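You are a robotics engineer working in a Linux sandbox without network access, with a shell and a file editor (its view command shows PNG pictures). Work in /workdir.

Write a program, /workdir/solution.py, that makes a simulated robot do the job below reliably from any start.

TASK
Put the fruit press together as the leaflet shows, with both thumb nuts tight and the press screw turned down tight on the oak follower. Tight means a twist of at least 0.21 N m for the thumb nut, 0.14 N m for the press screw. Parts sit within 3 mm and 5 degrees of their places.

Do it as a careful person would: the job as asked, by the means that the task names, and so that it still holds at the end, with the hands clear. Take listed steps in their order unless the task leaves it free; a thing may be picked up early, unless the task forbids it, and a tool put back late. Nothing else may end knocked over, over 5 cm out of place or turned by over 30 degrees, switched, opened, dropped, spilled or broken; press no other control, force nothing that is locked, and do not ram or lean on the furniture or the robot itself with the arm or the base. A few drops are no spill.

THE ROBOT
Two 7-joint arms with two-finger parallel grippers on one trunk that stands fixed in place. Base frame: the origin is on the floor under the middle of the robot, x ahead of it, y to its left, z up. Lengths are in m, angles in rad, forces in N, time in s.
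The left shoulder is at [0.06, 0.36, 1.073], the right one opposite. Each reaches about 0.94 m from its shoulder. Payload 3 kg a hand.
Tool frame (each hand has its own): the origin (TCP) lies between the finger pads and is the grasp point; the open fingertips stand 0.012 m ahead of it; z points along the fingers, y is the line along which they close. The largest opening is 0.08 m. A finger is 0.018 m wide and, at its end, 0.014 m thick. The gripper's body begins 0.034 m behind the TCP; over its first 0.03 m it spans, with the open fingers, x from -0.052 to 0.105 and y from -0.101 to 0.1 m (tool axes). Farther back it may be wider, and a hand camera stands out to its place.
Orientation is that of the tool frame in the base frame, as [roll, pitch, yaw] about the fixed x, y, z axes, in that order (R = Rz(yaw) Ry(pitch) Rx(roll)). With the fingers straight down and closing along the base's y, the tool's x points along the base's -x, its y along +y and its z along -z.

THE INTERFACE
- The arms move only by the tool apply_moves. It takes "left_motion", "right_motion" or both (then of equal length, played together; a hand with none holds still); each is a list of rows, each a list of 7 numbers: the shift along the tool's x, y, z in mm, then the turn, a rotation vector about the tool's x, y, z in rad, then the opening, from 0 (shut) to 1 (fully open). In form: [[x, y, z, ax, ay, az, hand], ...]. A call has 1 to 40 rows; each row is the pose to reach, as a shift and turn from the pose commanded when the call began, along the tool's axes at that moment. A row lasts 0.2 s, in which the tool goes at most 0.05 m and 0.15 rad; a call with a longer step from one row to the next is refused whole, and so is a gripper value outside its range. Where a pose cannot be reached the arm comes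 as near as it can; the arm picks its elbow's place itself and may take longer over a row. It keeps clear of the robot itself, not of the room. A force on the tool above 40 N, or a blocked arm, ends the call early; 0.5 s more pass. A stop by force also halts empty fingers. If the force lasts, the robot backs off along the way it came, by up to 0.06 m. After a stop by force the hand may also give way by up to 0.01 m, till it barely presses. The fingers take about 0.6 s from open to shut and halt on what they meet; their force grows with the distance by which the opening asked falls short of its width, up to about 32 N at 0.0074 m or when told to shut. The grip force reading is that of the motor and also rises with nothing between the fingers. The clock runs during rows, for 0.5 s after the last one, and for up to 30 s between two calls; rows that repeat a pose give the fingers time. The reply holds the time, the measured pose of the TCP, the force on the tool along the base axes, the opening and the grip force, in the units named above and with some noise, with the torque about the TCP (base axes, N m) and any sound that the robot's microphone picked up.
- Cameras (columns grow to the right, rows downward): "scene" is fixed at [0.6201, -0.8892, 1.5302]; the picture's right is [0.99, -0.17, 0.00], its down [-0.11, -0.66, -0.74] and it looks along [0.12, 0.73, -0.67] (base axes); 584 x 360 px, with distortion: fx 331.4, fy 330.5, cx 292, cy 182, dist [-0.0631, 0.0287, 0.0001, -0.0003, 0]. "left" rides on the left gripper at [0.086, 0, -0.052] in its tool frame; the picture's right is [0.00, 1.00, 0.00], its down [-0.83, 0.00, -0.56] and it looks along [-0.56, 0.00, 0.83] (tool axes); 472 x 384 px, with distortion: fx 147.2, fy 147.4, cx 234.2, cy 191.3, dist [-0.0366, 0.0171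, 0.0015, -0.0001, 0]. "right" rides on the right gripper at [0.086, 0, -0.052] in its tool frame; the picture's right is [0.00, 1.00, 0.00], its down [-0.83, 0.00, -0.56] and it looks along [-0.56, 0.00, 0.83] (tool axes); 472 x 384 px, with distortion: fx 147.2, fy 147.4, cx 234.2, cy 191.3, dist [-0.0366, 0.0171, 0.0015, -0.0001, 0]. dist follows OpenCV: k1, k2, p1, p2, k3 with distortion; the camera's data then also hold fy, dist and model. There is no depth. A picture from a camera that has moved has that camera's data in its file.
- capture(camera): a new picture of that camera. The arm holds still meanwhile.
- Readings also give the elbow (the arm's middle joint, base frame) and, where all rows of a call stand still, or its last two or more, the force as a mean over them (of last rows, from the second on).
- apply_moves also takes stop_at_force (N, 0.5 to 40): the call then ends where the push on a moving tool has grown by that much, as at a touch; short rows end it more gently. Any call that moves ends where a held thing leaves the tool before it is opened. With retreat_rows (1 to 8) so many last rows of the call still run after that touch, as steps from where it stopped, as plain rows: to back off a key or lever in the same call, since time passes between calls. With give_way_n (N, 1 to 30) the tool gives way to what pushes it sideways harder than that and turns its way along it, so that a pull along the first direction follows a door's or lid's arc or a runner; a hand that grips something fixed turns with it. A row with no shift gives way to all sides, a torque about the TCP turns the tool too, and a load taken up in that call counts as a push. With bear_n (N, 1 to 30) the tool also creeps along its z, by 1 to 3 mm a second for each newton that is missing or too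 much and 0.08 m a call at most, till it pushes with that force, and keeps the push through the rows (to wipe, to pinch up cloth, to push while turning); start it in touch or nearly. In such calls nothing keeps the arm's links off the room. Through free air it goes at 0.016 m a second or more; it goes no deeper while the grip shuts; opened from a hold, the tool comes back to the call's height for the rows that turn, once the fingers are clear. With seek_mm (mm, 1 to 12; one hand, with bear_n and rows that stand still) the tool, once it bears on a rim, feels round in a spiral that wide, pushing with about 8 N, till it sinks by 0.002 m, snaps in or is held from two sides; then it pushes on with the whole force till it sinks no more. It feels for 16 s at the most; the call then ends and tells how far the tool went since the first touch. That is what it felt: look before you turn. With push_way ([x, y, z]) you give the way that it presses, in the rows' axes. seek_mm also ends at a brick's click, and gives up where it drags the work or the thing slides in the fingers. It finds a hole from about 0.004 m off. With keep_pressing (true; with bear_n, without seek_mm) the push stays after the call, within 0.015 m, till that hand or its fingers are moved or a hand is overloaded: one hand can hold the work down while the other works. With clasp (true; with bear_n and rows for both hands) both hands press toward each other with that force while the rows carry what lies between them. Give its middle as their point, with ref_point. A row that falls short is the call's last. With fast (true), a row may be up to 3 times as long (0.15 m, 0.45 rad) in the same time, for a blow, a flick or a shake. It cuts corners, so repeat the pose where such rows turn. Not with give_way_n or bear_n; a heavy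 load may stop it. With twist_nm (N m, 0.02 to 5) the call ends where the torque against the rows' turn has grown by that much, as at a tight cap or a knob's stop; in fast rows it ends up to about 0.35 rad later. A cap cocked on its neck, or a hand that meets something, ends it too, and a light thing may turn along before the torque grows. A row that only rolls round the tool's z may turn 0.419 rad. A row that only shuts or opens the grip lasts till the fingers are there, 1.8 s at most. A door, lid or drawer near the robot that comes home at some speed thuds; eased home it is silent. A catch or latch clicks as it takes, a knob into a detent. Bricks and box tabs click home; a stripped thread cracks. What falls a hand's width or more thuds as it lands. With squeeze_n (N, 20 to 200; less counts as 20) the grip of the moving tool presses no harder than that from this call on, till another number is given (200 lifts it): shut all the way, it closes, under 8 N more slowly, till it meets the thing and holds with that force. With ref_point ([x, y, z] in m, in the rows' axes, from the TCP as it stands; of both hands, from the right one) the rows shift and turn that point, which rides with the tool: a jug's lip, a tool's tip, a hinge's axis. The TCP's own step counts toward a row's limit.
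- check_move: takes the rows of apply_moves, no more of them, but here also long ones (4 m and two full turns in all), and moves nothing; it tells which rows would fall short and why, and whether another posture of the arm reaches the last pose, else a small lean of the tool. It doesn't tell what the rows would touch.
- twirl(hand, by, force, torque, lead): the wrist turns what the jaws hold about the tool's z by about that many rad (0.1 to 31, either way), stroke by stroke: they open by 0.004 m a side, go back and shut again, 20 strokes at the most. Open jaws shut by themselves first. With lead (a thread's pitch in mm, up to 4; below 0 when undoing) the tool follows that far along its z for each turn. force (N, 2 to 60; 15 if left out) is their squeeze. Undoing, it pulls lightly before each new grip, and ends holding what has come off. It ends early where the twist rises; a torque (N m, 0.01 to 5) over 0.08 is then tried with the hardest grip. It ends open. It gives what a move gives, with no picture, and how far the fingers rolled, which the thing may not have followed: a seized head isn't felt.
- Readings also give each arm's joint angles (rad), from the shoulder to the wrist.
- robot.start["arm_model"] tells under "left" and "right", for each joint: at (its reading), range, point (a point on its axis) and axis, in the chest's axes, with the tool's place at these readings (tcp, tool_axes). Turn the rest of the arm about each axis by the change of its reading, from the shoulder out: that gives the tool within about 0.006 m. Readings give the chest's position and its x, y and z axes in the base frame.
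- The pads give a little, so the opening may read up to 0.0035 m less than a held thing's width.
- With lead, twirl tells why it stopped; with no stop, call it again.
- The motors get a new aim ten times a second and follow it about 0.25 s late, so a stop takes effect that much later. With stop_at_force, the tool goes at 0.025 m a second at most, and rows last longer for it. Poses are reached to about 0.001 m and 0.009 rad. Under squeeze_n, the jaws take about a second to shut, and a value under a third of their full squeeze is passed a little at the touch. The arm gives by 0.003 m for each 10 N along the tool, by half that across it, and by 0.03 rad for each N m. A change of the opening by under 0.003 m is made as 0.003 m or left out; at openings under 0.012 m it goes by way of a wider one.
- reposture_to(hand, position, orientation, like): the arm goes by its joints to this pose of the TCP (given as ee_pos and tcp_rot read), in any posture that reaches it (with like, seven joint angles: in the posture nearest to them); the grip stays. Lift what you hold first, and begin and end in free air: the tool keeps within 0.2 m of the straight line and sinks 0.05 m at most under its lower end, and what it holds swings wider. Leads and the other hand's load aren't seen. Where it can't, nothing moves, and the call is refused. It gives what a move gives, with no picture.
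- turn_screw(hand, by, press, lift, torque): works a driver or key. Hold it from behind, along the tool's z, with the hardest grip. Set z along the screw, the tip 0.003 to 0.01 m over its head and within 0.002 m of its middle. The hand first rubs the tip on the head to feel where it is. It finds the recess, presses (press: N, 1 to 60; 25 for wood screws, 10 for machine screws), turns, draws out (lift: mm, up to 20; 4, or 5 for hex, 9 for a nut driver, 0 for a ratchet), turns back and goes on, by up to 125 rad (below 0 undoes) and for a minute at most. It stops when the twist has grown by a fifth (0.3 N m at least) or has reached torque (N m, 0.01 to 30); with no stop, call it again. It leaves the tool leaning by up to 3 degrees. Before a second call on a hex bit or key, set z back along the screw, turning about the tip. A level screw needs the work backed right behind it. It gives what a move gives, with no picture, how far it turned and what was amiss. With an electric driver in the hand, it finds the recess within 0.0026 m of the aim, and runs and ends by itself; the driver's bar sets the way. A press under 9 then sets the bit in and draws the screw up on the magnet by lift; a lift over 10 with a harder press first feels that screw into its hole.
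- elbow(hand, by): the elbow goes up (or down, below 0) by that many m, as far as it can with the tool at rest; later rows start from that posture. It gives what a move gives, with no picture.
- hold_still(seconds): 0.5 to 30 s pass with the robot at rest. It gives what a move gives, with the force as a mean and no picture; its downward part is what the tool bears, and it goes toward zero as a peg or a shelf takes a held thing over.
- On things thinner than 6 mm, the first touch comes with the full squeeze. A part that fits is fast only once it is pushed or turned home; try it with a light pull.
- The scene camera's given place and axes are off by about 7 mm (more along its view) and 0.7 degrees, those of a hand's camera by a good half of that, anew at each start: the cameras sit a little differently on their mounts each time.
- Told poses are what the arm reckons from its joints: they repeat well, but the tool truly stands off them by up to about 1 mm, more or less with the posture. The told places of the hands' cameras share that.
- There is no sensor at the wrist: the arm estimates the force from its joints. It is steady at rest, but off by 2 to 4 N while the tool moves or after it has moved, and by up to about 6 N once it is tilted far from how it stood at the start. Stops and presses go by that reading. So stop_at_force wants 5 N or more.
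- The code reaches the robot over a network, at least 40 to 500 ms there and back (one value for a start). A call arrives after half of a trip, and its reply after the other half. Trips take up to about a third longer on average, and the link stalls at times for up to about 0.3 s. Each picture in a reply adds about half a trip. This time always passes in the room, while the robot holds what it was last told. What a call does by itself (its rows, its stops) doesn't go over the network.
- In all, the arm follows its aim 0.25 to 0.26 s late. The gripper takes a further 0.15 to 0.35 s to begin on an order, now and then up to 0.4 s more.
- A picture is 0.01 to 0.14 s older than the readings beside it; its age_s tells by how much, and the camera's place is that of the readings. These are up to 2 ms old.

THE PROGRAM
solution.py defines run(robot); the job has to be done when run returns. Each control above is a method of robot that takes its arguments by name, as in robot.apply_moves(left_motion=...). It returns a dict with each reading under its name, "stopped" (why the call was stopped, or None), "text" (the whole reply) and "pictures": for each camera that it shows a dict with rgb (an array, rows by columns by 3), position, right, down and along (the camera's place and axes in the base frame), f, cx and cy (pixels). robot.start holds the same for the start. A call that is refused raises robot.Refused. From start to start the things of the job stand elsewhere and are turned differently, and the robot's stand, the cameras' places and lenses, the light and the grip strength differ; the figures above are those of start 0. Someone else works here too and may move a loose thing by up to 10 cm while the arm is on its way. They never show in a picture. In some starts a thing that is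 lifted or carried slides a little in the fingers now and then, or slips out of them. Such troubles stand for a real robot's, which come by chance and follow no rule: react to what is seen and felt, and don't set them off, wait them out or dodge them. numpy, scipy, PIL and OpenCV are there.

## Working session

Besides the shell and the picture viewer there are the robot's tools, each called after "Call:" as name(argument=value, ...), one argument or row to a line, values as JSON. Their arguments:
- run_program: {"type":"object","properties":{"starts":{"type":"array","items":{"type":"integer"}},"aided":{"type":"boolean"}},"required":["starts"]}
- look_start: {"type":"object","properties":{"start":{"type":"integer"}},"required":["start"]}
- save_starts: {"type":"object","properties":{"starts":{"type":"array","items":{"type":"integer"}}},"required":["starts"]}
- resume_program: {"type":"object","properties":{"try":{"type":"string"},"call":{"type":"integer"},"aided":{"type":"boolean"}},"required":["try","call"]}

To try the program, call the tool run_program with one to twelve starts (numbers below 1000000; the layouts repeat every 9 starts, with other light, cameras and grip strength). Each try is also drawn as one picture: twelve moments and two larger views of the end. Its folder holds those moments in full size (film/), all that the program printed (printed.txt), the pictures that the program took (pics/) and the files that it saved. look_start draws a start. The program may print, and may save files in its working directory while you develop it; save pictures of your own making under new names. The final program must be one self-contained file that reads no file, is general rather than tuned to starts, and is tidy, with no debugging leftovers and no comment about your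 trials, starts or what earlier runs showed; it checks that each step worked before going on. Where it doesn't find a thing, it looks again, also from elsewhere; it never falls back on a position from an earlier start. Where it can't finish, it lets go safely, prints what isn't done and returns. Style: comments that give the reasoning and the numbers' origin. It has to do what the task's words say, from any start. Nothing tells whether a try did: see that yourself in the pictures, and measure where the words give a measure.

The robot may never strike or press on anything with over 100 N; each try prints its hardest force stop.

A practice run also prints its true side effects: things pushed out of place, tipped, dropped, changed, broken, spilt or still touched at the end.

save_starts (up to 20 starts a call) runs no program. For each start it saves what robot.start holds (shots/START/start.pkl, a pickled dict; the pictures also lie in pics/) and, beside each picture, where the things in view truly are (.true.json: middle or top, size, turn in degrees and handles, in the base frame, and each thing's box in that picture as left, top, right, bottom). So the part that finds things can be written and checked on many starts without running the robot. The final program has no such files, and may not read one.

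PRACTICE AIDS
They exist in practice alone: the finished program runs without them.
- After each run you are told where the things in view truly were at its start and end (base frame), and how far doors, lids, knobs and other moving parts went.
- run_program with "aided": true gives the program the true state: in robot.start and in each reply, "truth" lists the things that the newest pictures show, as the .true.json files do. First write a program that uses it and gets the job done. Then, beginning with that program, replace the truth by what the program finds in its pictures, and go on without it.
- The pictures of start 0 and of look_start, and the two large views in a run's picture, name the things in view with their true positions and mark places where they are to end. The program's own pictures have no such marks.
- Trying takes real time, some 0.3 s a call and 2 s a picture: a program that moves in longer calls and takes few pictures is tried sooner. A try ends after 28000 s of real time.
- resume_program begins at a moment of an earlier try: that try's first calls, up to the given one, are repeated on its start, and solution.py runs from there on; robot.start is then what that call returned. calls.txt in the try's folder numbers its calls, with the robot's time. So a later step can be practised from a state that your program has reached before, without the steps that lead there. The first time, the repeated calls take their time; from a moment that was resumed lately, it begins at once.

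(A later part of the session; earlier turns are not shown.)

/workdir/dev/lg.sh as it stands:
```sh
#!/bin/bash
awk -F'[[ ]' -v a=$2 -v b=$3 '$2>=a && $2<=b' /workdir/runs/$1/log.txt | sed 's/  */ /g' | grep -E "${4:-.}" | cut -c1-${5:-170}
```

```bash
cd /workdir && dev/lg.sh 027_start42 436 500 "." 150 | grep -v "look" | head -90
```

```text
[436 1308] apply l 13 [0.7217, 0.3678, 0.8968] [-0.6, -1.1, -1.2] 0.0799 0.0 J [-0.38 0.59 0.42]
[437 1308] hunt sleeve 0.02 [0.7043 0.3557 0.7971] tilt 19 worth 0.57
[437 1308] take sleeve left [ 0.713 0.362 0.829 -0.5 -0.161 -0.245] tilt 19 width 0.022
[438 1324] apply l 20 [0.7167, 0.3687, 0.8714] [1.4, -1.6, -0.7] 0.0356 0.1 J [-0.19 0.66 0.14]
[439 1324] settle sleeve [-0.3 -0.1 0.1] [-0. -0. -0.] 0.62
[439 1324] search sleeve [0.5955 0.3981 0.7632] -2.62 up [ 0.3 -0. 0.9] score 0.14
[440 1326] apply l 2 [0.7163, 0.368, 0.852] [0.7, -1.3, -2.1] 0.0356 0.1 J [-0.18 0.7 0.14]
[441 1328] apply l 5 F [0.7137, 0.3617, 0.8289] [2.5, -1.1, -0.7] 0.0356 0.0 J [-0.18 0.73 0.14]
[442 1329] apply l 1 [0.7138, 0.3616, 0.8287] [3.0, -1.5, -0.8] 0.0201 45.1 J [-0.18 0.73 0.14]
[442 1329] lower sleeve [0. 0.125 0.1 ] [ 0.706 0.056 0.909 -1.369 0.03 -0.147]
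[443 1334] apply l 18 [0.7074, 0.0568, 1.0328] [0.3, 0.2, -1.7] 0.0201 45.3 J [0.13 0.53 0.36]
[444 1334] inhand sleeve [-0.2 0.1 0.1] [-0. 0. -0.] 0.03
[444 1334] base [ 0.2 -1.2 -0. ] [ 0. 0. -0.] 0.47
[445 1336] apply l 2 [0.7059, 0.0554, 1.0211] [1.7, -1.0, -4.1] 0.0201 45.2 J [0.13 0.54 0.36]
[445 1336] adopt [1.9 0.6 0.2 5.3 1.3 3.7]
[446 1342] apply l 29 F [0.7048, 0.0564, 0.927] [2.7, 0.3, -3.4] 0.0201 45.0 stopped in row 25 (left hand): the force on the tool changed J [0.14 0.64
[446 1342] felt sleeve True [ 0.9 -0.5 17.7] [ 3. 4. -9.]
[447 1343] apply l 1 [0.7038, 0.0544, 0.9278] [0.0, -3.0, -1.3] 0.0363 0.1 J [0.14 0.64 0.34]
[447 1343] ===== put in crossbar 1 of 1
[447 1343] take crossbar right [ 0.854 -0.448 0.756 3.127 0.225 -0.003] tilt 0 width 0.034
[448 1348] apply l 18 [0.4996, 0.4999, 1.0486] [1.3, -0.7, -2.1] 0.0363 0.1 J [-0.3 -0.23 -0. ]
[449 1353] apply r 20 [0.7964, -0.4571, 0.8456] [-2.7, 0.2, -1.2] 0.0502 0.1 J [-0.32 0.81 0.23]
[450 1355] apply r 6 [0.8556, -0.4477, 0.8038] [-1.0, -0.5, -2.1] 0.0502 0.1 J [-0.32 1.08 0.3 ]
[451 1355] settle crossbar [0.1 0. 0. ] [ 0. 0. -1.] 0.74
[451 1355] search crossbar [ 0.8554 -0.448 0.7402] -0.02 up [0. 0. 1.] score 0.74
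[452 1357] apply r 2 [0.8535, -0.4482, 0.7826] [-2.3, 0.9, -2.0] 0.0502 0.1 J [-0.32 1.12 0.3 ]
[453 1360] apply r 6 F [0.8539, -0.448, 0.7552] [-1.8, 1.2, -1.1] 0.0502 0.0 J [-0.31 1.18 0.29]
[454 1362] apply r 1 [0.8539, -0.4483, 0.7554] [-2.2, 1.5, -0.5] 0.034 45.0 J [-0.31 1.18 0.29]
[454 1362] lower crossbar [-0. 0. 0.172] [ 0.699 -0.069 0.928 1.51 -0.014 -0.225]
[455 1367] apply r 24 [0.7004, -0.0687, 0.9802] [-0.8, -0.5, -6.3] 0.034 44.8 J [0.37 0.65 0.15]
[455 1367] adopt [ 1.9 0.5 0.8 7.5 -3.9 -1.8]
[456 1367] inhand crossbar [ 0.6 -0.2 -0.1] [ 0. 2. -2.] 0.74
[456 1367] base [-1. 1.8 0. ] [ 0. 0. -0.] 0.44
[457 1369] apply r 2 [0.6982, -0.067, 0.9679] [-1.5, 0.8, -5.8] 0.034 45.1 J [0.37 0.65 0.15]
[458 1373] apply r 17 F [0.6984, -0.0671, 0.9414] [-1.2, -0.1, -2.8] 0.034 45.2 stopped in row 12 (right hand): the force on the tool change J [0.37 0
[458 1373] felt crossbar True [ 0.4 0.6 13.3] [ 7. 2. -2.]
[459 1374] apply r 1 [0.6984, -0.0671, 0.9415] [-0.6, -0.8, 0.0] 0.0498 0.1 J [0.37 0.68 0.14]
[460 1376] apply r 3 [0.6983, -0.067, 0.9829] [0.1, 0.8, -1.1] 0.0498 0.1 J [0.37 0.64 0.15]
[461 1378] apply r 7 [0.6916, -0.159, 0.9624] [-1.0, -0.3, -2.6] 0.0 34.5 J [0.19 0.46 0.13]
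[462 1382] apply r 23 F [0.6919, -0.1584, 0.9561] [-0.3, 0.3, -1.5] 0.0 34.8 stopped in row 13 (right hand): the force on the tool change J [0.19 0.46
[462 1382] touch [ 0.6921 -0.1585 0.9302] 13.9
[463 1386] apply r 15 [0.497, -0.499, 1.0482] [-1.0, -0.1, -2.0] 0.0 34.6 J [-0.14 -0.24 -0.16]
[463 1386] adopt [-3. 1. -2. -8.6 5. 0.5]
[464 1391] apply l 17 [0.7034, 0.021, 0.9634] [0.3, -1.8, -1.3] 0.0 33.1 J [0.23 0.69 0.34]
[465 1394] apply l 23 F [0.7038, 0.0211, 0.9563] [0.6, -0.9, -0.7] 0.0 33.1 stopped in row 14 (left hand): the force on the tool changed J [0.23 0.7 0
[465 1394] touch [0.7031 0.0212 0.9302] 14.1
[466 1399] apply l 18 [0.4991, 0.5007, 1.0477] [2.2, -3.3, -0.3] 0.0 33.6 J [-0.28 -0.23 -0.03]
[466 1399] adopt [-0.9 0.7 -2.5 -3.6 3. -3.6]
[467 1403] apply r 14 [0.6917, -0.1577, 0.9633] [-0.6, -0.6, -0.7] 0.0 34.9 J [0.19 0.46 0.14]
[468 1406] apply r 23 F [0.6915, -0.1579, 0.956] [-1.6, 1.4, -2.3] 0.0 34.8 stopped in row 14 (right hand): the force on the tool change J [0.19 0.47 
[468 1406] touch [ 0.6921 -0.1585 0.9302] 13.8
[469 1411] apply r 15 [0.499, -0.4997, 1.05] [-1.4, 1.3, -1.8] 0.0 34.6 J [-0.14 -0.24 -0.16]
[470 1415] apply l 17 [0.703, 0.0206, 0.9624] [0.1, -0.7, -0.4] 0.0 33.6 J [0.25 0.69 0.32]
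[471 1419] apply l 23 F [0.703, 0.0205, 0.9565] [1.6, -1.0, -0.2] 0.0 33.0 stopped in row 14 (left hand): the force on the tool changed J [0.25 0.7 0.
[471 1419] touch [0.7031 0.0212 0.9302] 14.3
[471 1419] !!!!! Mishap the crossbar is not on its seat
[471 1419] ===== put in crossbar 1 of 1
[472 1423] apply l 18 [0.5001, 0.4995, 1.05] [1.2, -2.9, -0.9] 0.0 32.8 J [-0.25 -0.23 -0.05]
[473 1428] apply r 16 [0.6747, -0.0629, 0.9795] [-2.4, 0.0, -2.1] 0.0795 0.1 J [0.29 0.5 0.19]
[473 1428] adopt [-3.2 2.1 -0.7 4.3 -1.3 3.9]
[475 1432] apply r 15 [0.6946, -0.0889, 0.9804] [-1.5, 0.5, -2.3] 0.0795 0.1 J [0.07 0.55 0.42]
[477 1437] apply r 15 [0.7174, -0.072, 0.9807] [-0.4, -0.3, -2.4] 0.0795 0.1 J [-0.06 0.72 0.65]
[478 1437] settle base [-0.1 0.2 0. ] [0. 0. 0.] 0.23
[478 1437] search base [ 0.7523 -0.0496 0.7402] 2.33 up [0. 0. 1.] score 0.03
[478 1437] hunt crossbar 0.2 [ 0.6975 -0.0684 0.9252] tilt 0 worth 0.76
[479 1463] apply r 21 [0.6833, -0.0667, 1.0537] [-2.3, -0.4, -1.8] 0.0795 0.0 J [0.25 0.46 0.24]
[480 1465] apply r 4 [0.678, -0.065, 1.0648] [-2.0, 0.5, -1.7] 0.0795 0.1 J [0.3 0.44 0.18]
[482 1469] apply r 13 [0.6948, -0.0892, 1.0641] [-1.1, 1.0, -3.0] 0.0795 0.1 J [0.07 0.48 0.43]
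[484 1473] apply r 13 [0.7181, -0.0712, 1.0651] [-1.5, 0.8, -1.3] 0.0795 0.1 J [-0.03 0.65 0.64]
[485 1473] hunt crossbar 0.02 [ 0.6975 -0.0684 0.9252] tilt 0 worth 0.75
[486 1493] apply r 20 [0.5201, -0.4612, 1.0528] [-1.1, 0.6, -1.1] 0.0795 0.0 J [-0.56 -0.22 0.34]
[487 1494] apply r 3 [0.5004, -0.5, 1.0521] [-0.9, 0.7, -2.4] 0.0795 0.0 J [-0.62 -0.25 0.3 ]
[488 1499] apply l 17 [0.7025, 0.0199, 0.9618] [-0.1, -1.1, -0.2] 0.0 33.3 J [0.26 0.69 0.31]
[488 1499] adopt [-0.4 -1.5 -1.4 -4.6 -0.6 4. ]
[489 1504] apply l 22 F [0.7034, 0.0213, 0.9421] [-1.7, -0.2, 17.7] 0.0 33.1 J [0.26 0.71 0.3 ]
[489 1504] touch [0.7029 0.0214 0.9302] -0.1
[490 1509] apply l 19 [0.4985, 0.4998, 1.0499] [0.7, -2.2, -1.8] 0.0 33.6 J [-0.24 -0.24 -0.07]
[491 1513] apply r 14 [0.6922, -0.1586, 0.9634] [-1.4, 0.6, -2.7] 0.0 34.6 J [-0.18 0.52 0.57]
[492 1518] apply r 23 F [0.6931, -0.1591, 0.9418] [-1.9, 0.0, -0.2] 0.0 34.3 stopped in row 22 (right hand): the force on the tool change J [-0.17 0.5
[492 1518] touch [ 0.692 -0.1583 0.9302] -0.4
[492 1518] ===== put in thumb nut 1 of 2
[492 1518] take thumb nut right [ 0.66 -0.439 0.755 0.524 0. 0. ] tilt 0 width 0.029
[493 1520] apply r 3 [0.6921, -0.1589, 0.9829] [-2.7, -0.2, -2.3] 0.0 34.8 J [-0.18 0.5 0.57]
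[494 1524] apply r 15 [0.6604, -0.4403, 0.7939] [-2.6, 1.1, -1.8] 0.0452 0.1 J [-0.42 0.63 0.28]
[495 1524] settle thumb nut [-1. -0.4 0. ] [0. 0. 0.] 0.66
[495 1524] search thumb nut [ 0.659 -0.4396 0.7402] 0.00 up [0. 0. 1.] score 0.66
[496 1526] apply r 2 [0.6587, -0.4396, 0.7731] [-1.8, -0.5, -1.2] 0.0452 0.0 J [-0.41 0.67 0.27]
[497 1528] apply r 4 F [0.6591, -0.4399, 0.7555] [-1.4, -0.2, -2.7] 0.0452 0.1 J [-0.4 0.72 0.25]
[498 1530] apply r 1 [0.659, -0.44, 0.7556] [-2.1, 0.3, -1.7] 0.029 44.8 J [-0.4 0.71 0.26]
[499 1535] apply r 23 [0.7053, 0.0555, 0.9786] [-1.9, 0.0, -2.2] 0.0492 0.1 J [0.26 0.9 0.55]
```

```bash
cd /workdir && export OMP_NUM_THREADS=1; python dev/v.py -o 027_start42 444 456 027_start43 435 439
```

```text
(no output)
```

View /workdir/tmp/a.png

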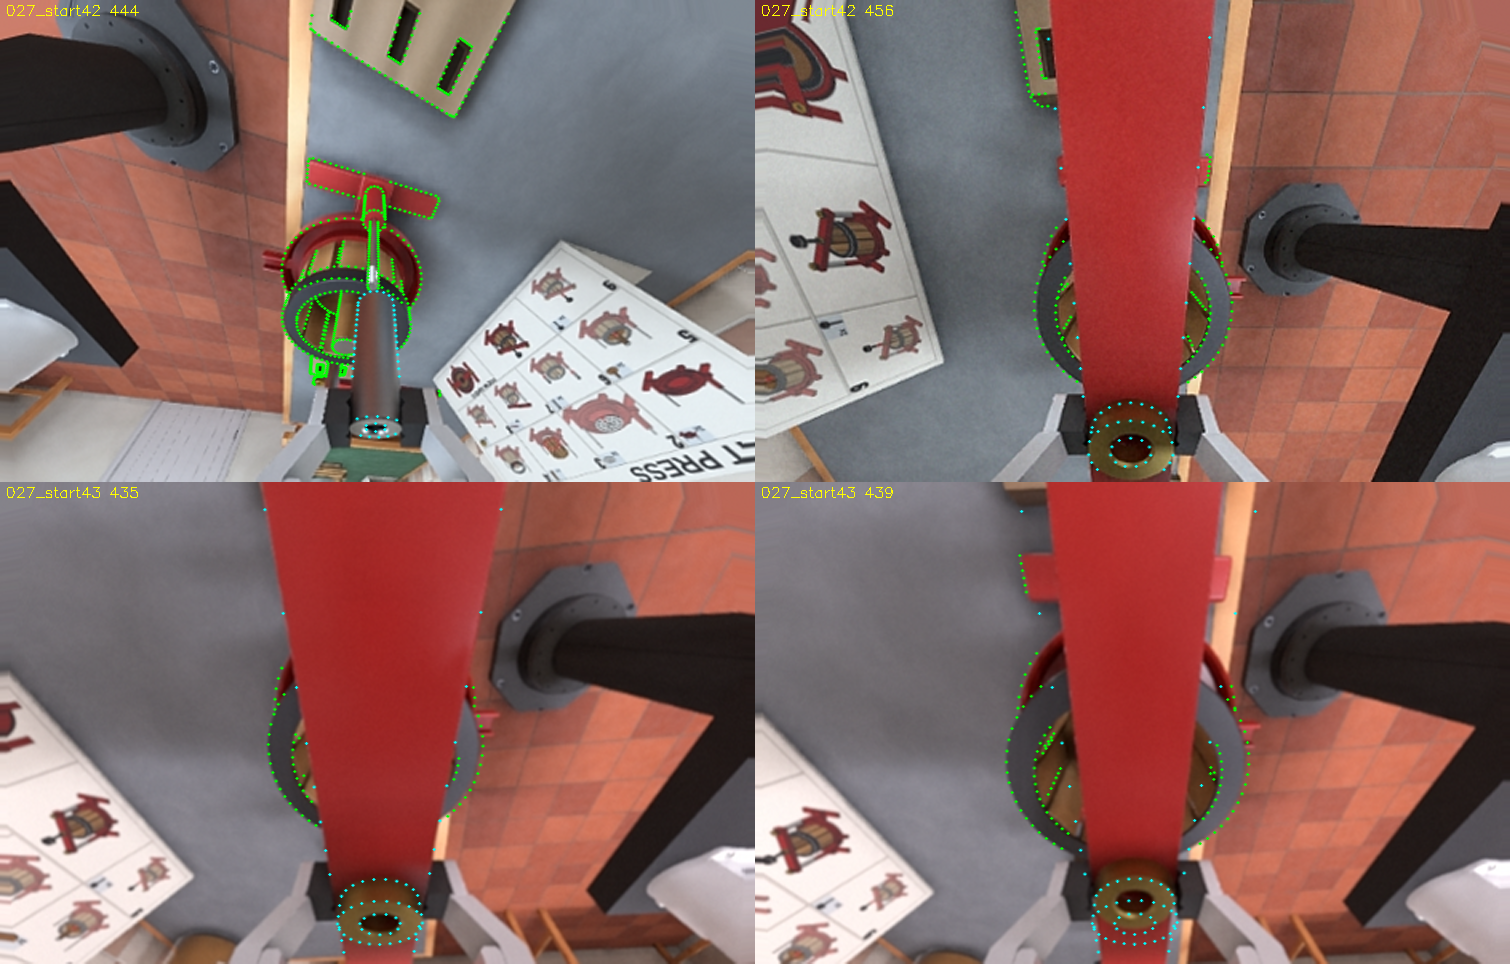

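```bash
cd /workdir && dev/lg.sh 027_start42 380 437 "=====|hunt|take|DROP|inhand|felt|!!!|setdown|heard|touch|base" 170; dev/lg.sh 027_start42 437 500 "heard" 250; cat runs/027_start42/calls.txt | sed -n '455,475p' | cut -c1-300; ls runs/027_start42 | grep -v "^[vhs][0-9]"
```

```text
[383 1148] inhand follower [-0.3 -0.8 -0.3] [-4. 1. 0.] 0.12
[383 1148] base [-0.6 0.7 0. ] [ 0. 0. -0.] 0.4
[385 1157] felt follower True [ 0.9 -1.4 0.2] [-5. -5. 3.]
[386 1158] ===== put in sleeve 1 of 2
[386 1158] take sleeve left [ 0.649 0.361 0.823 -0.696 0.345 -0.289] tilt 0 width 0.022
[394 1177] DROPPED sleeve 2 [0.6479 0.3596 0.9037]
[394 1177] !!!!! Mishap x
[394 1177] ===== put in sleeve 1 of 2
[400 1189] hunt sleeve 0.2 [0.649 0.357 0.7882] tilt 180 worth 0.71
[407 1218] hunt sleeve 0.02 [0.6494 0.3573 0.7882] tilt 180 worth 0.79
[407 1218] take sleeve left [ 0.648 0.359 0.823 -0.826 0.305 -0.331] tilt 0 width 0.022
[414 1246] inhand sleeve [-0. 0.1 -0. ] [ 0. -0. 0.] 0.16
[414 1246] base [ 0.8 -1. 0. ] [ 0. 0. -1.] 0.52
[416 1253] felt sleeve True [-0.7 0.1 27.7] [ 2. 4. -4.]
[417 1254] ===== put in sleeve 2 of 2
[417 1254] take sleeve left [ 0.693 0.351 0.82 -0.407 0. 0. ] tilt 0 width 0.022
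[423 1269] apply l 6 [0.6927, 0.3517, 1.0041] [2.2, -1.6, 0.4] 0.0422 0.0 {'heard': 'thud'} J [-0.08 0.32 0.11]
[424 1270] DROPPED sleeve 3 [0.6932 0.3504 0.9354]
[424 1270] !!!!! Mishap x
[424 1270] ===== put in sleeve 2 of 2
[430 1281] hunt sleeve 0.2 [0.7046 0.3557 0.797 ] tilt 160 worth 0.57
[437 1308] hunt sleeve 0.02 [0.7043 0.3557 0.7971] tilt 19 worth 0.57
[437 1308] take sleeve left [ 0.713 0.362 0.829 -0.5 -0.161 -0.245] tilt 19 width 0.022
455 1367.2 s apply_moves
456 1367.6 s capture
457 1369.2 s apply_moves
458 1372.6 s apply_moves
459 1374.1 s apply_moves
460 1376.1 s apply_moves
461 1378.4 s apply_moves
462 1381.9 s apply_moves
463 1386.2 s apply_moves
464 1390.6 s apply_moves
465 1394.2 s apply_moves
466 1399.2 s apply_moves
467 1402.9 s apply_moves
468 1406.5 s apply_moves
469 1410.9 s apply_moves
470 1415.2 s apply_moves
471 1418.9 s apply_moves
472 1423.4 s apply_moves
473 1427.5 s apply_moves
474 1428.0 s capture
475 1432.1 s apply_moves
calls.txt
film
film.png
log.txt
pics
printed.txt
solution.py
```

```bash
cd /workdir && export OMP_NUM_THREADS=1; python dev/v.py -c 3 -s 1.2 027_start42 444 451 474 476 478 483
```

```text
(no output)
```

View /workdir/tmp/a.png

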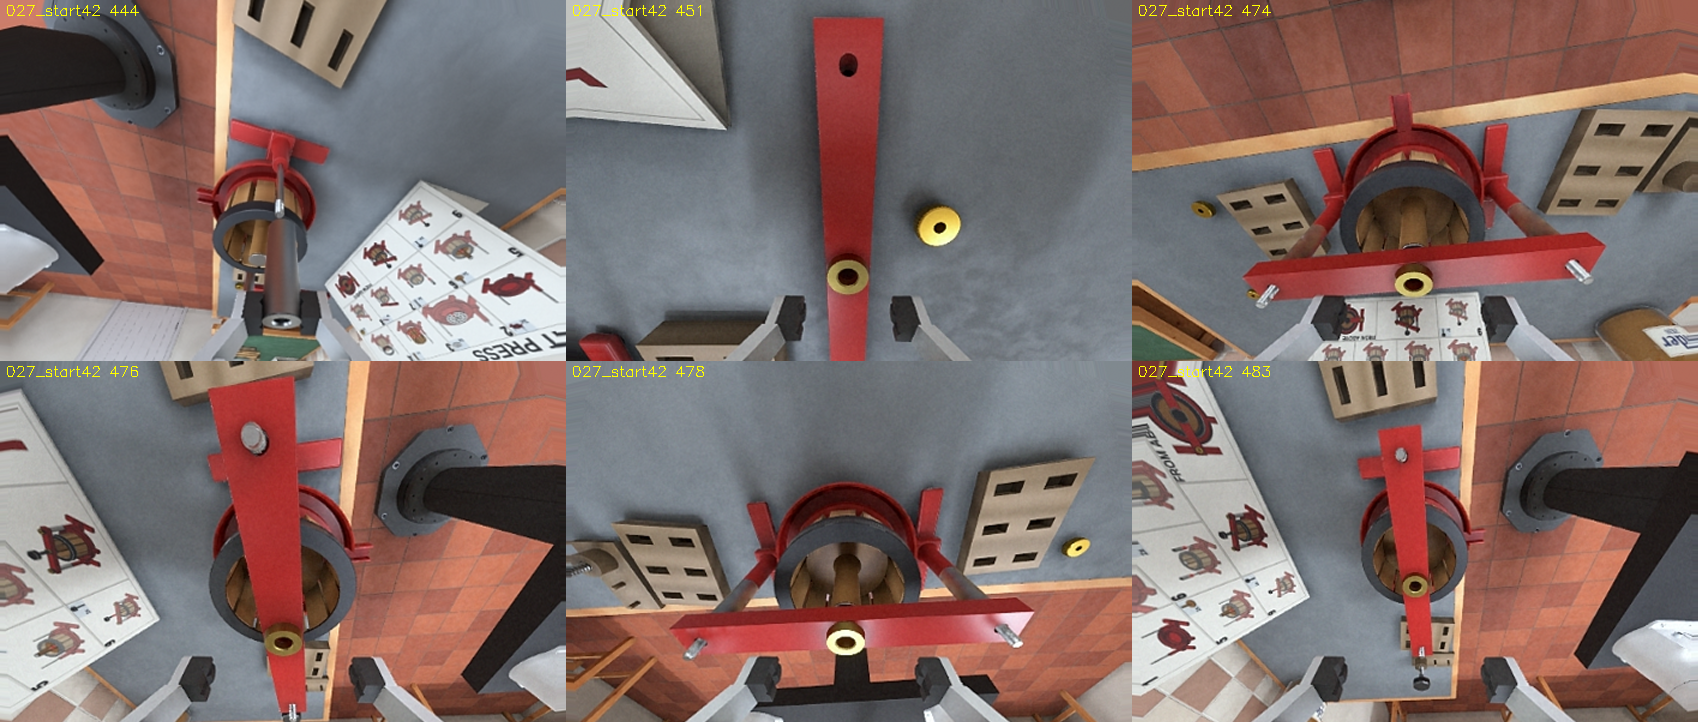

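```bash
cd /workdir && for d in runs/02[0-7]_*; do [ -f $d/log.txt ] || continue; echo -n "$(basename $d): "; grep -A40 "lower crossbar" $d/log.txt | grep -E "felt crossbar|inhand crossbar|\] base|=====" | awk '/=====/{exit} {print}' | head -4 | sed 's/  */ /g; s/^\[[0-9 ]*\] //; s/crossbar //' | cut -c1-48 | tr '\n' '|'; echo; done
```

```text
020_start0: 
020_start1: inhand [0.5 0.3 0.3] [-0. 2. -2.]|felt True [ 0. -0.3 34.2] [6. 2. 1.]|inhand [0. 0. 0.] [ 0. -0. 0.]|felt True [-0.1 -0.4 34. ] [-4. 0. -1.]|
020_start2: inhand [-0.2 0. 0.1] [-0. -0. -0.]|felt True [-0.1 0.6 9.1] [ 5. 5. -2.]|inhand [0. 0. 0.] [ 0. -0. -0.]|felt True [-0.8 -0.8 14. ] [-1. -7. -2.]|
020_start3: 
020_start4: 
020_start5: 
020_start6: 
020_start7: 
020_start8: 
021_start2: inhand [ 0.5 0.2 -0.1] [-0. 2. 1.] base [0. 0.6 |felt True [ 0.3 0.7 11.4] [-2. 2. -2.]|inhand [ 0. -0. 0.] [ 0. 0. -0.] base [-0.4 0.1 |felt True [-0.6 -0.6 15.1] [ 3. -7. -1.]|
021_start3: inhand [ 0. -0.1 -0. ] [ 0. -2. 0.] base [-0.1 -|felt True [-0.1 -0.5 0.2] [-2. 4. 5.]|
022_start10: 
022_start11: 
022_start12: 
022_start13: 
022_start14: 
022_start15: 
022_start16: 
022_start17: 
022_start9: 
023_start18: inhand [-0.1 0.1 0. ] [-0. -1. -2.] base [-1.7 -|felt True [-0.2 -0.2 34.2] [ 2. -3. -7.]|inhand [0. 0. 0.] [ 0. -0. 0.] base [0.8 1.1 0. |felt True [ 0.5 -0.5 32.6] [-0. -3. -2.]|
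023_start19: inhand [0.1 0.2 0.2] [ 0. 2. -1.] base [-0.7 -0.|felt False [ 0.2 -0. -0.6] [-0. 0. -3.]|
023_start20: inhand [ 0.5 -0.2 0.2] [ 0. -1. -1.] base [0.3 1|felt True [ 0.3 0. 13.6] [-1. 2. 2.]|inhand [-0. -0. -0.] [ 0. -0. -0.] base [0.1 0.1|felt True [-0.2 -0.3 9.4] [-3. 6. 1.]|
023_start21: inhand [0.3 0. 0.2] [ 0. -1. 0.] base [-0.2 0.3 |felt True [ 0.1 0.3 13.9] [ 2. -1. -0.]|inhand [0. 0. 0.] [ 0. -0. -0.] base [ 0.3 -0. 0|felt False [ 0.6 -0.1 -0.4] [ 0. -6. -2.]|
023_start22: inhand [0.4 0.4 0.2] [-0. 2. -3.] base [-2.1 0.3|felt True [-0.3 -0.6 13.4] [-6. 0. 2.]|inhand [0. 0. 0.] [-0. -0. 0.] base [0.3 0.5 0. |felt True [-0.5 -0. 13.5] [ 6. -2. 1.]|
023_start23: inhand [0.4 0.2 0.1] [-0. -1. -0.] base [-0.7 0.|felt True [-1.3 -0.7 7.6] [-4. 6. 1.]|inhand [-0. 0. 0.] [ 0. -0. -0.] base [0.1 0.2 0|felt True [-1.2 0.5 6.6] [-0. 6. -4.]|
024_start24: inhand [0.1 0.1 0. ] [-0. 2. 0.] 0.58|base [ 2. -2.1 0. ] [ 0. 0. -0.] 0.45|felt True [ 0.7 1. 33.7] [ 1. 4. -8.]|base [ 0.2 -0.1 0. ] [ 0. 0. -0.] 0.47|
024_start25: inhand [ 1. -0.1 -5.7] [ 0. 3. -0.] 0.22|base [-0.3 1.7 0. ] [0. 0. 0.] 0.42|felt True [-0.3 -0.9 32.9] [ 6. -0. 3.]|base [-0.3 0.5 0. ] [ 0. 0. -0.] 0.4|
024_start26: inhand [-2.7 -0. -1. ] [ 0. 1. -1.] 0.41|base [-1.7 0.4 0. ] [ 0. 0. -0.] 0.55|felt True [-0.5 -0.3 34.3] [-1. -6. -2.]|base [-0.3 -0.9 0. ] [ 0. 0. -0.] 0.5|
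024_start27: inhand [0.2 0.2 0.2] [-0. -1. 0.] 0.5|base [-2.2 0. 0. ] [0. 0. 0.] 0.63|felt True [ 0.1 -0.3 13.9] [-2. -1. 3.]|base [-0.1 0.3 0. ] [0. 0. 0.] 0.58|
024_start28: inhand [-1.2 -0. -0.5] [ 0. -1. -0.] 0.58|base [-0.1 0.4 0. ] [0. 0. 0.] 0.46|felt False [-0.9 -0.4 1.5] [-0. 1. -2.]|
024_start29: inhand [ 0.4 -0.3 0.4] [ 0. -2. -1.] 0.55|base [0.1 0. 0. ] [0. 0. 0.] 0.28|felt True [ 0.1 -0.1 33.9] [-3. 1. -1.]|base [0. 0.6 0. ] [0. 0. 0.] 0.44|
024_start30: inhand [0.2 0.2 0.1] [-0. -0. 2.] 0.66|base [-1.3 1. 0. ] [ 0. 0. -1.] 0.46|felt True [-0.6 0.1 34.1] [-2. 1. 0.]|base [0.3 0.5 0. ] [ 0. 0. -0.] 0.45|
024_start31: inhand [0.5 0.2 0.2] [-0. -0. -1.] 0.62|base [0.7 1.1 0. ] [ 0. 0. -0.] 0.56|felt True [-0.2 -0.1 0.2] [-3. 4. 3.]|
024_start32: inhand [0.2 0.3 0.1] [-0. -2. -1.] 0.63|base [1. 0.2 0. ] [0. 0. 0.] 0.54|felt True [ 0.3 -0.9 21.7] [-6. 17. 9.]|base [0.5 0.2 0. ] [0. 0. 0.] 0.33|
025_start33: inhand [ 0.3 -0.1 0.2] [ 0. -2. -0.] 0.76|
025_start34: inhand [0.2 0.1 0. ] [-0. -2. 0.] 0.78|base [0.6 0.2 0. ] [0. 0. 0.] 0.49|felt True [-0.2 0.1 -0.3] [ 0. -2. -2.]|
025_start35: inhand [0.3 0.1 0.2] [-0. -1. -0.] 0.76|base [-1.9 -0.4 0. ] [ 0. 0. -0.] 0.54|felt True [-0.4 -1.2 18.7] [-2. -1. 1.]|base [-0.4 0.8 0. ] [ 0. 0. -0.] 0.58|
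025_start36: inhand [-0.1 0.3 0.1] [-0. -0. -1.] 0.78|base [ 1.5 -0. 0. ] [ 0. 0. -0.] 0.32|felt True [ 0.3 -0.3 14. ] [-4. -0. -2.]|
025_start37: inhand [0.4 0. 0. ] [-0. -1. 0.] 0.74|base [-0.8 0.7 0. ] [ 0. 0. -0.] 0.38|felt True [ 0.5 0.1 33.9] [-4. 2. 4.]|base [-0.7 1. 0. ] [0. 0. 0.] 0.42|
025_start38: inhand [0.1 0.3 0.1] [-0. -6. 1.] 0.77|base [1.2 0.1 0. ] [0. 0. 0.] 0.18|felt True [ 0.2 -0.3 34.1] [ 2. -3. 7.]|base [2.4 0.3 0. ] [0. 0. 0.] 0.39|
025_start39: inhand [-0.1 0.1 -0. ] [-0. -3. -0.] 0.78|base [ 0.5 -0. 0. ] [0. 0. 0.] 0.24|felt True [-0.2 -0.2 25.8] [2. 0. 4.]|base [-0. -0.1 0. ] [ 0. 0. -0.] 0.28|
025_start40: inhand [ 0.3 0.1 -3.3] [ 0. 1. -2.] 0.75|base [-0.1 -1. 0. ] [0. 0. 0.] 0.49|felt False [-0.4 -0.7 -1.8] [ 0. 8. -1.]|
025_start41: inhand [ 0.5 -0.1 0.1] [ 0. -1. -0.] 0.79|base [0.5 1.1 0. ] [ 0. 0. -0.] 0.57|felt True [ 0.2 -0.4 0.1] [-2. -1. 0.]|
027_start42: inhand [ 0.6 -0.2 -0.1] [ 0. 2. -2.] 0.74|base [-1. 1.8 0. ] [ 0. 0. -0.] 0.44|felt True [ 0.4 0.6 13.3] [ 7. 2. -2.]|
027_start43: inhand [ 0. -0. -0.] [ 0. -0. -1.] 0.79|base [0.6 0.1 0. ] [0. 0. 0.] 0.53|felt True [ 0.6 0.4 20.5] [6. 2. 2.]|base [0.1 2.4 0. ] [ 0. 0. -0.] 0.53|
027_start44: inhand [ 0. -0.6 0. ] [ 0. 0. -1.] 0.12|base [-0.6 -0.3 0. ] [ 0. 0. -0.] 0.43|felt True [0.3 0.6 0.6] [1. 5. 3.]|
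027_start45: inhand [0.4 0.1 0.3] [-0. 0. -0.] 0.79|base [-0.2 0.6 0. ] [ 0. 0. -0.] 0.33|felt False [ 0.5 -0.3 -0.1] [-1. 0. -2.]|
027_start46: inhand [ 0.1 0.1 -0.1] [ 0. -2. -2.] 0.79|base [0.7 0.5 0. ] [0. 0. 0.] 0.48|felt True [-0.3 -0.2 7. ] [ 1. 9. -2.]|
027_start47: inhand [ 0.3 -0.1 0.1] [ 0. -0. 1.] 0.79|base [-1. -1. 0.] [0. 0. 1.] 0.47|felt True [-0.6 0.3 13.9] [-1. -2. -2.]|
027_start48: inhand [-0.6 -0.1 -0.3] [ 0. -0. 1.] 0.78|base [-2.6 -0.8 0. ] [0. 0. 0.] 0.6|felt True [ 0. 0.4 34.2] [4. 2. 4.]|base [-0.4 -1.1 0. ] [0. 0. 0.] 0.61|
027_start49: 
027_start50: inhand [ 0.5 0.2 -0.3] [-0. 3. -0.] 0.79|base [-0.1 0.4 0. ] [ 0. 0. -0.] 0.52|felt True [-0.6 0.2 -0.5] [-1. 5. 1.]|
```

```bash
cd /workdir && for d in runs/02[3-7]_*; do [ -f $d/log.txt ] || continue; echo -n "$(basename $d): "; awk '/lower crossbar/{f=1} /put in thumb/{f=0} f' $d/log.txt | grep -E "felt crossbar|touch|!!!!" | sed 's/  */ /g; s/^\[[0-9 ]*\] //; s/\[ /[/g' | awk '/felt/{gsub(/[][]/,""); printf "(%s %s %s) ", $4,$5,$6} /touch/{printf "T%s ", $NF} /!!!/{printf "! "}' | cut -c1-260; echo; done | grep -v "^$"
```

```text
023_start18: (-0.2 -0.2 34.2) (0.5 -0.5 32.6) (0.7 -1.5 13.9) (0.7 -0.9 -0.1) 
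023_start19: (0.2 -0. -0.6) 
023_start20: (0.3 0. 13.6) (-0.2 -0.3 9.4) (-0.6 -0.2 -0.4) 
023_start21: (0.1 0.3 13.9) (0.6 -0.1 -0.4) 
023_start22: (-0.3 -0.6 13.4) (-0.5 -0. 13.5) (-0.8 -0.8 -0.6) 
023_start23: (-1.3 -0.7 7.6) (-1.2 0.5 6.6) (0.5 -1.4 34.6) (1.6 -0.4 34.5) (0.3 0.4 34.5) (0. 0.9 34.6) (-1.1 0.2 0.4) 
024_start24: (0.7 1. 33.7) (1. 1. 11.3) (1. 1.1 29.4) (0.8 1.2 30.2) (0.3 -0. 30.7) (0.7 -1. 12.8) (0.7 -0.4 20.3) (1.7 0.7 17.2) (1.7 2.3 34.8) (1.5 2.4 36.3) (1.2 2.2 38.2) (-2.2 -0.2 39.8) (-1.2 -0.7 39.8) (-1.6 -1.6 39.8) (-0.5 -1.9 39.9) (0.9 -1.7 38.8) (2.1 -0.5 5.4)
024_start25: (-0.3 -0.9 32.9) (0.5 -0.3 12.7) (-0.4 -1.4 33.) (1.6 -0.1 -1.3) 
024_start26: (-0.5 -0.3 34.3) (0.1 -0.3 34.2) (-0.1 -1.3 33.8) (0.5 -2. 13.8) (0.4 -0.5 34.) (0.9 0.2 34.2) (-0.9 0.5 34.1) (-1.3 -2. 20.1) (-0.7 -2.1 0.1) 
024_start27: (0.1 -0.3 13.9) (-0.5 -0.5 14.5) (-0.5 -1.5 14.1) (0.8 -0.9 -0.) 
024_start28: (-0.9 -0.4 1.5) 
024_start29: (0.1 -0.1 33.9) (0. -0.3 33.8) (0.5 -0.7 33.9) (2. -0.3 -0.2) 
024_start30: (-0.6 0.1 34.1) (0.2 -0. 0.1) 
024_start31: (-0.2 -0.1 0.2) 
024_start32: (0.3 -0.9 21.7) (0. -2.1 23.3) (-0.1 -1.4 24.2) (0.3 -0.4 24.2) (0.2 0.8 14.) (0.2 0.8 -0.4) 
025_start33: ! ! ! ! ! ! ! ! ! ! ! ! ! ! ! 
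025_start34: (-0.2 0.1 -0.3) 
025_start35: (-0.4 -1.2 18.7) (-0.9 0. 24.4) (0.6 -1.7 14.4) T13.2 T-0.3 T-0.3 
025_start36: (0.3 -0.3 14.) T14.5 T14.0 T14.6 T14.0 ! (0.2 0.1 -1.9) 
025_start37: (0.5 0.1 33.9) (-0.2 0. 33.8) (-0.2 -0.4 33.9) (0.3 -0.9 33.7) (1.6 0.6 34.1) (-0.3 0.5 33.9) (-0.8 0.4 33.8) (-0.7 -0.7 33.9) (-0.4 -2.1 33.8) (1.1 -1.6 33.9) (1.9 -1.7 34.) (2.3 -0.4 33.8) (1.1 0.6 33.8) (0.9 2.2 33.9) (0.2 1. 34.1) (-0.6 1.4 33.7) (-1.8 1.5
025_start38: (0.2 -0.3 34.1) (0.3 0.2 34.2) (-0.2 1. 33.8) (-1.1 -0.3 33.6) (-1.3 -0.8 33.5) (-0.6 -1.7 34.) (0.9 -0.4 34.1) (1. 0.4 34.) (-0.2 2. 34.1) (-1.5 1.6 34.1) (-1.7 -1. 13.1) T0.8 T-9.1 T0.8 T-9.1 ! (-0.4 -0.3 36.7) (-0.5 0.6 36.8) (0.2 -1.4 36.6) (1.7 -0.3 16.9)
025_start39: (-0.2 -0.2 25.8) (-0.2 -0.5 26.5) (0.1 -1.3 26.) (0.1 -0.8 28.) (0.2 0.1 29.) (0.6 1.6 30.3) (0.4 -0.2 25.9) (0.1 -0.8 25.6) (-0.6 -1.7 34.3) (0.2 -2.8 39.1) (2. -2.4 43.3) (2. -0.9 44.) (1.3 -0.4 46.5) ! ! 
025_start40: (-0.4 -0.7 -1.8) 
025_start41: (0.2 -0.4 0.1) 
027_start42: (0.4 0.6 13.3) T13.9 T14.1 T13.8 T14.3 ! T-0.1 T-0.4 
027_start43: (0.6 0.4 20.5) (-3. 0.6 28.8) (-2.7 -0.5 30.3) (-2.9 -1.4 30.6) (-3.1 -1.7 30.9) (-2.9 -2. 31.4) (-2.7 -0.6 32.3) (-2.8 -2. 32.9) (-2.5 -3.2 33.2) (-2.3 -4.2 34.4) (1.4 -2.6 44.6) (1.2 0.3 41.9) (1.6 0.4 43.6) ! T0.0 T-0.1 
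027_start44: (0.3 0.6 0.6) 
027_start45: (0.5 -0.3 -0.1) 
027_start46: (-0.3 -0.2 7.) T-0.5 T-0.6 
027_start47: (-0.6 0.3 13.9) T13.8 ! 
027_start48: (0. 0.4 34.2) (0.4 -0.5 34.2) (0. -1.2 21.9) ! ! 
027_start49: ! (-0.3 -0. -2.5) T-1.8 T-11.0 T-1.8 T-10.9 ! (0.4 -0.3 -2.) 
027_start50: (-0.6 0.2 -0.5) 
```

```bash
cd /workdir && dev/lg.sh 027_start48 268 304 "." 190 | grep -v "look\|settle\|search" | head -50; echo; cat runs/02[3-7]_*/log.txt | grep "felt thumb nut" | sed 's/[][]/ /g' | awk '{printf "%s:%d\n", $6, $9+0.5}' | sort | uniq -c | tr '\n' ' '; echo;  cat runs/02[3-7]_*/log.txt | grep "felt press screw" | sed 's/[][]/ /g' | awk '{printf "%s:%d\n", $6, $9+0.5}' | sort | uniq -c | tr '\n' ' '; for k in sleeve hoop follower stave; do echo; echo $k; cat runs/02[4-7]_*/log.txt | grep "felt $k" | sed 's/[][]/ /g' | awk '{printf "%s:%d\n", substr($5,1,1), $8+0.5}' | sort -t: -k1,1 -k2,2n | uniq -c | awk '{printf "%s×%s ", $2,$1}'; done; echo; cat runs/02[4-7]_*/log.txt | grep "felt drain" | sed 's/[][]/ /g' | awk '{printf "%s:%d\n", $6, $9+0.5}' | sort | uniq -c | tr '\n' ' '
```

```text
[268 775] apply r 3 [0.5676, -0.6687, 0.8812] [0.5, 0.9, -2.3] 0.0441 0.0 J [-1.26 0.81 0.53]
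[268 775] ===== put in stave 8 of 11
[269 776] apply r 17 [0.5672, -0.6652, 0.8926] [0.7, 0.8, -1.7] 0.08 0.1 J [-1.28 0.8 0.65]
[269 776] adopt [ 2.7 -15.8 -88.5 1303. 619.3 212.4]
[271 778] apply r 8 [0.5661, -0.6646, 0.8947] [0.9, -0.1, -1.3] 0.08 0.2 J [-1.26 0.78 0.64]
[271 778] adopt [ 11.6 11.7 -86.4 -291.8 608.1 199.1]
[273 779] apply r 20 [0.5656, -0.6644, 0.896] [1.6, 1.4, -1.5] 0.08 0.1 J [-1.24 0.77 0.62]
[273 779] adopt [ -16.1 21.1 -85.1 -1840.5 595.2 191.1]
[274 779] hunt stave 0.2 [ 0.6267 -0.4759 0.7733] tilt 90 worth 0.36
[275 794] apply r 13 [0.5725, -0.6286, 0.894] [1.0, -0.3, -1.8] 0.08 0.1 J [-1. 0.65 0.39]
[275 794] adopt [ -40.5 -167.2 2. 848.2 508.2 149.8]
[277 796] apply r 11 [0.5753, -0.6143, 0.8923] [0.9, 0.4, -0.3] 0.08 0.0 J [-0.9 0.63 0.33]
[277 796] adopt [ -37.2 -124.3 0.3 -679.6 466.9 126.3]
[279 798] apply r 21 [0.5808, -0.6001, 0.8908] [0.4, 0.5, -0.6] 0.08 0.0 J [-0.84 0.62 0.31]
[279 798] adopt [ -60.4 -110.4 -1.2 -2056.7 432.7 103.7]
[280 798] hunt stave 0.02 [ 0.6248 -0.4933 0.7759] tilt 87 worth 0.16
[281 806] apply r 17 [0.5798, -0.5993, 0.9016] [1.4, 0.2, -1.7] 0.08 0.0 J [-0.84 0.59 0.31]
[281 806] adopt [ -27.4 -236.7 -79.5 967.7 439.6 99.3]
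[283 808] apply r 13 [0.5786, -0.5981, 0.9123] [1.3, 0.9, -1.7] 0.08 0.0 J [-0.84 0.56 0.31]
[283 808] adopt [ -33.1 -207.2 -68.8 -630.1 446.2 95.9]
[285 810] apply r 25 [0.5777, -0.5972, 0.9231] [-0.2, 0.1, -0.9] 0.08 0.1 J [-0.84 0.53 0.31]
[285 810] adopt [ -62.2 -211.6 -58. -2233.6 458.4 84.7]
[286 810] hunt stave 0.2 [ 0.6563 -0.4485 0.8198] tilt 180 worth 0.51
[287 825] apply r 13 [0.5795, -0.5899, 0.9225] [0.2, -1.0, -1.2] 0.08 0.1 J [-0.79 0.53 0.27]
[287 825] adopt [ -62.4 -155.2 -21.3 1040.1 443.9 77.7]
[289 827] apply r 9 [0.5813, -0.5855, 0.9229] [-0.5, 0.0, -0.8] 0.08 0.1 J [-0.77 0.52 0.26]
[289 827] adopt [ -61.7 -122.1 -20.9 -547.3 439.1 75.2]
[291 828] apply r 20 [0.5844, -0.5773, 0.9224] [0.9, 0.6, 0.4] 0.08 0.2 J [-0.73 0.52 0.25]
[291 828] adopt [ -87.2 -115.9 -21.4 -2031.8 427. 60. ]
[292 828] hunt stave 0.02 [ 0.6489 -0.4571 0.8198] tilt 0 worth 0.41
[292 828] take stave right [ 0.649 -0.457 0.869 1.433 -0. -0. ] tilt 0 width 0.012
[293 847] apply r 12 [0.5865, -0.571, 0.9207] [0.3, 0.6, -0.3] 0.0237 0.1 J [-0.69 0.52 0.22]
[293 847] adopt [ -62.4 -113.9 11.4 -982.2 419.6 56.6]
[293 847] !!!!! Mishap the arm does not get to the stave
[293 847] ===== put in stave 8 of 11
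[293 847] take stave right [ 0.649 -0.457 0.869 -0.137 -0. -0. ] tilt 0 width 0.032
[294 856] apply r 9 [0.5889, -0.5629, 0.9176] [0.1, 0.8, -0.7] 0.0439 0.1 J [-0.62 0.52 0.16]
[294 856] adopt [ -60. -105.8 8.3 553.2 401.2 44.6]
[294 856] !!!!! Mishap the arm does not get to the stave
[294 856] ===== put in stave 8 of 11
[294 856] take stave right [ 0.649 -0.457 0.869 1.433 -0. -0. ] tilt 0 width 0.012
[295 866] apply r 12 [0.5912, -0.5572, 0.9162] [0.1, -0.4, -3.0] 0.0237 0.1 J [-0.58 0.52 0.14]
[295 866] adopt [ -57.7 -100.1 6.9 -976.2 394.9 38.4]
[295 866] !!!!! Mishap the arm does not get to the stave
[295 866] ===== put in stave 8 of 11
[295 866] take stave right [ 0.649 -0.457 0.869 1.433 -0. -0. ] tilt 0 width 0.012
[296 875] apply r 11 [0.5926, -0.5516, 0.9144] [0.5, -0.5, -1.6] 0.0237 0.0 J [-0.53 0.52 0.1 ]
[296 875] adopt [ -56.3 -94.5 5.1 -925.4 384.5 30.1]
[296 875] !!!!! Mishap the arm does not get to the stave
[296 875] ===== put in stave 8 of 11

      1 False:8       1 True:10       4 True:12      33 True:14      62 True:15      83 True:16      31 True:17       6 True:18       1 True:4      20 True:7      36 True:8       2 True:9 
      1 False:12       2 False:13       2 False:14       1 False:16       1 False:17       2 True:15       2 True:16      17 True:17      35 True:32       3 True:33 
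sleeve
F:9×1 F:10×25 F:11×8 F:126×1 F:128×2 F:130×3 F:131×4 F:133×1 F:134×2 F:135×1 F:136×4 F:137×1 F:138×2 F:139×1 F:140×1 F:141×3 F:142×4 F:143×4 F:144×1 F:145×2 F:146×1 F:147×4 F:148×2 F:149×3 F:150×3 F:151×2 F:152×3 F:153×4 F:154×2 F:155×4 F:156×2 F:158×5 F:159×3 F:160×10 F:161×2 F:162×2 F:163×10 F:164×8 F:165×6 F:166×3 F:167×9 F:168×6 F:169×5 F:170×1 F:171×2 F:172×6 F:173×3 F:174×4 F:175×5 F:176×5 F:177×7 F:178×7 F:179×7 F:180×2 F:181×5 F:182×7 F:183×1 F:184×7 F:185×1 F:186×6 F:187×3 F:188×5 F:189×4 F:190×3 F:191×6 F:192×3 F:193×3 F:194×2 F:195×5 F:196×4 F:197×2 F:198×5 F:199×5 F:201×4 F:202×3 F:203×3 F:204×4 F:205×2 F:206×4 F:207×3 F:208×3 F:209×5 F:211×4 F:212×4 F:213×2 F:214×4 F:215×3 F:216×1 F:217×3 F:218×3 F:219×4 F:220×2 F:222×6 F:223×3 F:224×3 F:226×3 F:228×2 F:229×1 F:231×1 T:10×1 T:15×1 T:18×1 T:21×1 T:28×1 T:33×2 T:36×1 T:45×1 T:58×1 T:65×1 T:66×1 T:67×1 T:72×1 T:74×1 T:75×1 T:78×1 T:81×1 T:85×1 T:95×4 T:96×24 T:97×7 T:98×8 T:99×11 T:100×1 T:102×1 T:103×11 T:105×2 T:106×16 T:107×1 
hoop
F:7×2 F:8×1 T:9×3 T:10×4 T:11×2 T:12×4 T:13×4 T:14×6 T:15×1 
follower
F:0×2 F:1×2 F:183×1 F:186×1 F:187×1 F:189×1 F:190×1 F:193×1 F:194×1 F:196×1 F:198×1 F:199×1 F:200×1 F:203×1 F:204×1 F:208×1 F:209×1 F:213×1 F:214×1 F:218×1 F:219×1 F:221×1 F:223×1 F:227×1 F:228×1 F:232×2 F:236×1 F:237×1 F:238×1 F:240×1 F:241×1 F:242×1 F:244×2 F:245×1 F:247×1 F:248×1 F:249×2 F:251×1 F:252×1 F:253×2 F:254×1 F:255×2 F:256×3 F:257×2 F:258×4 F:259×6 F:260×3 F:262×1 F:263×1 F:264×1 F:265×1 F:266×3 F:267×3 F:268×4 T:0×7 T:1×15 
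stave
F:0×116 F:1×47 F:24×108 F:25×177 F:26×4 T:0×64 T:1×50 T:3×3 T:4×2 T:5×1 T:6×2 T:8×1 T:9×1 T:15×37 T:16×73 T:17×54 T:18×40 T:19×2 
      1 False:-1       9 False:0       5 False:1       4 True:0       6 True:1       1 True:2 
```

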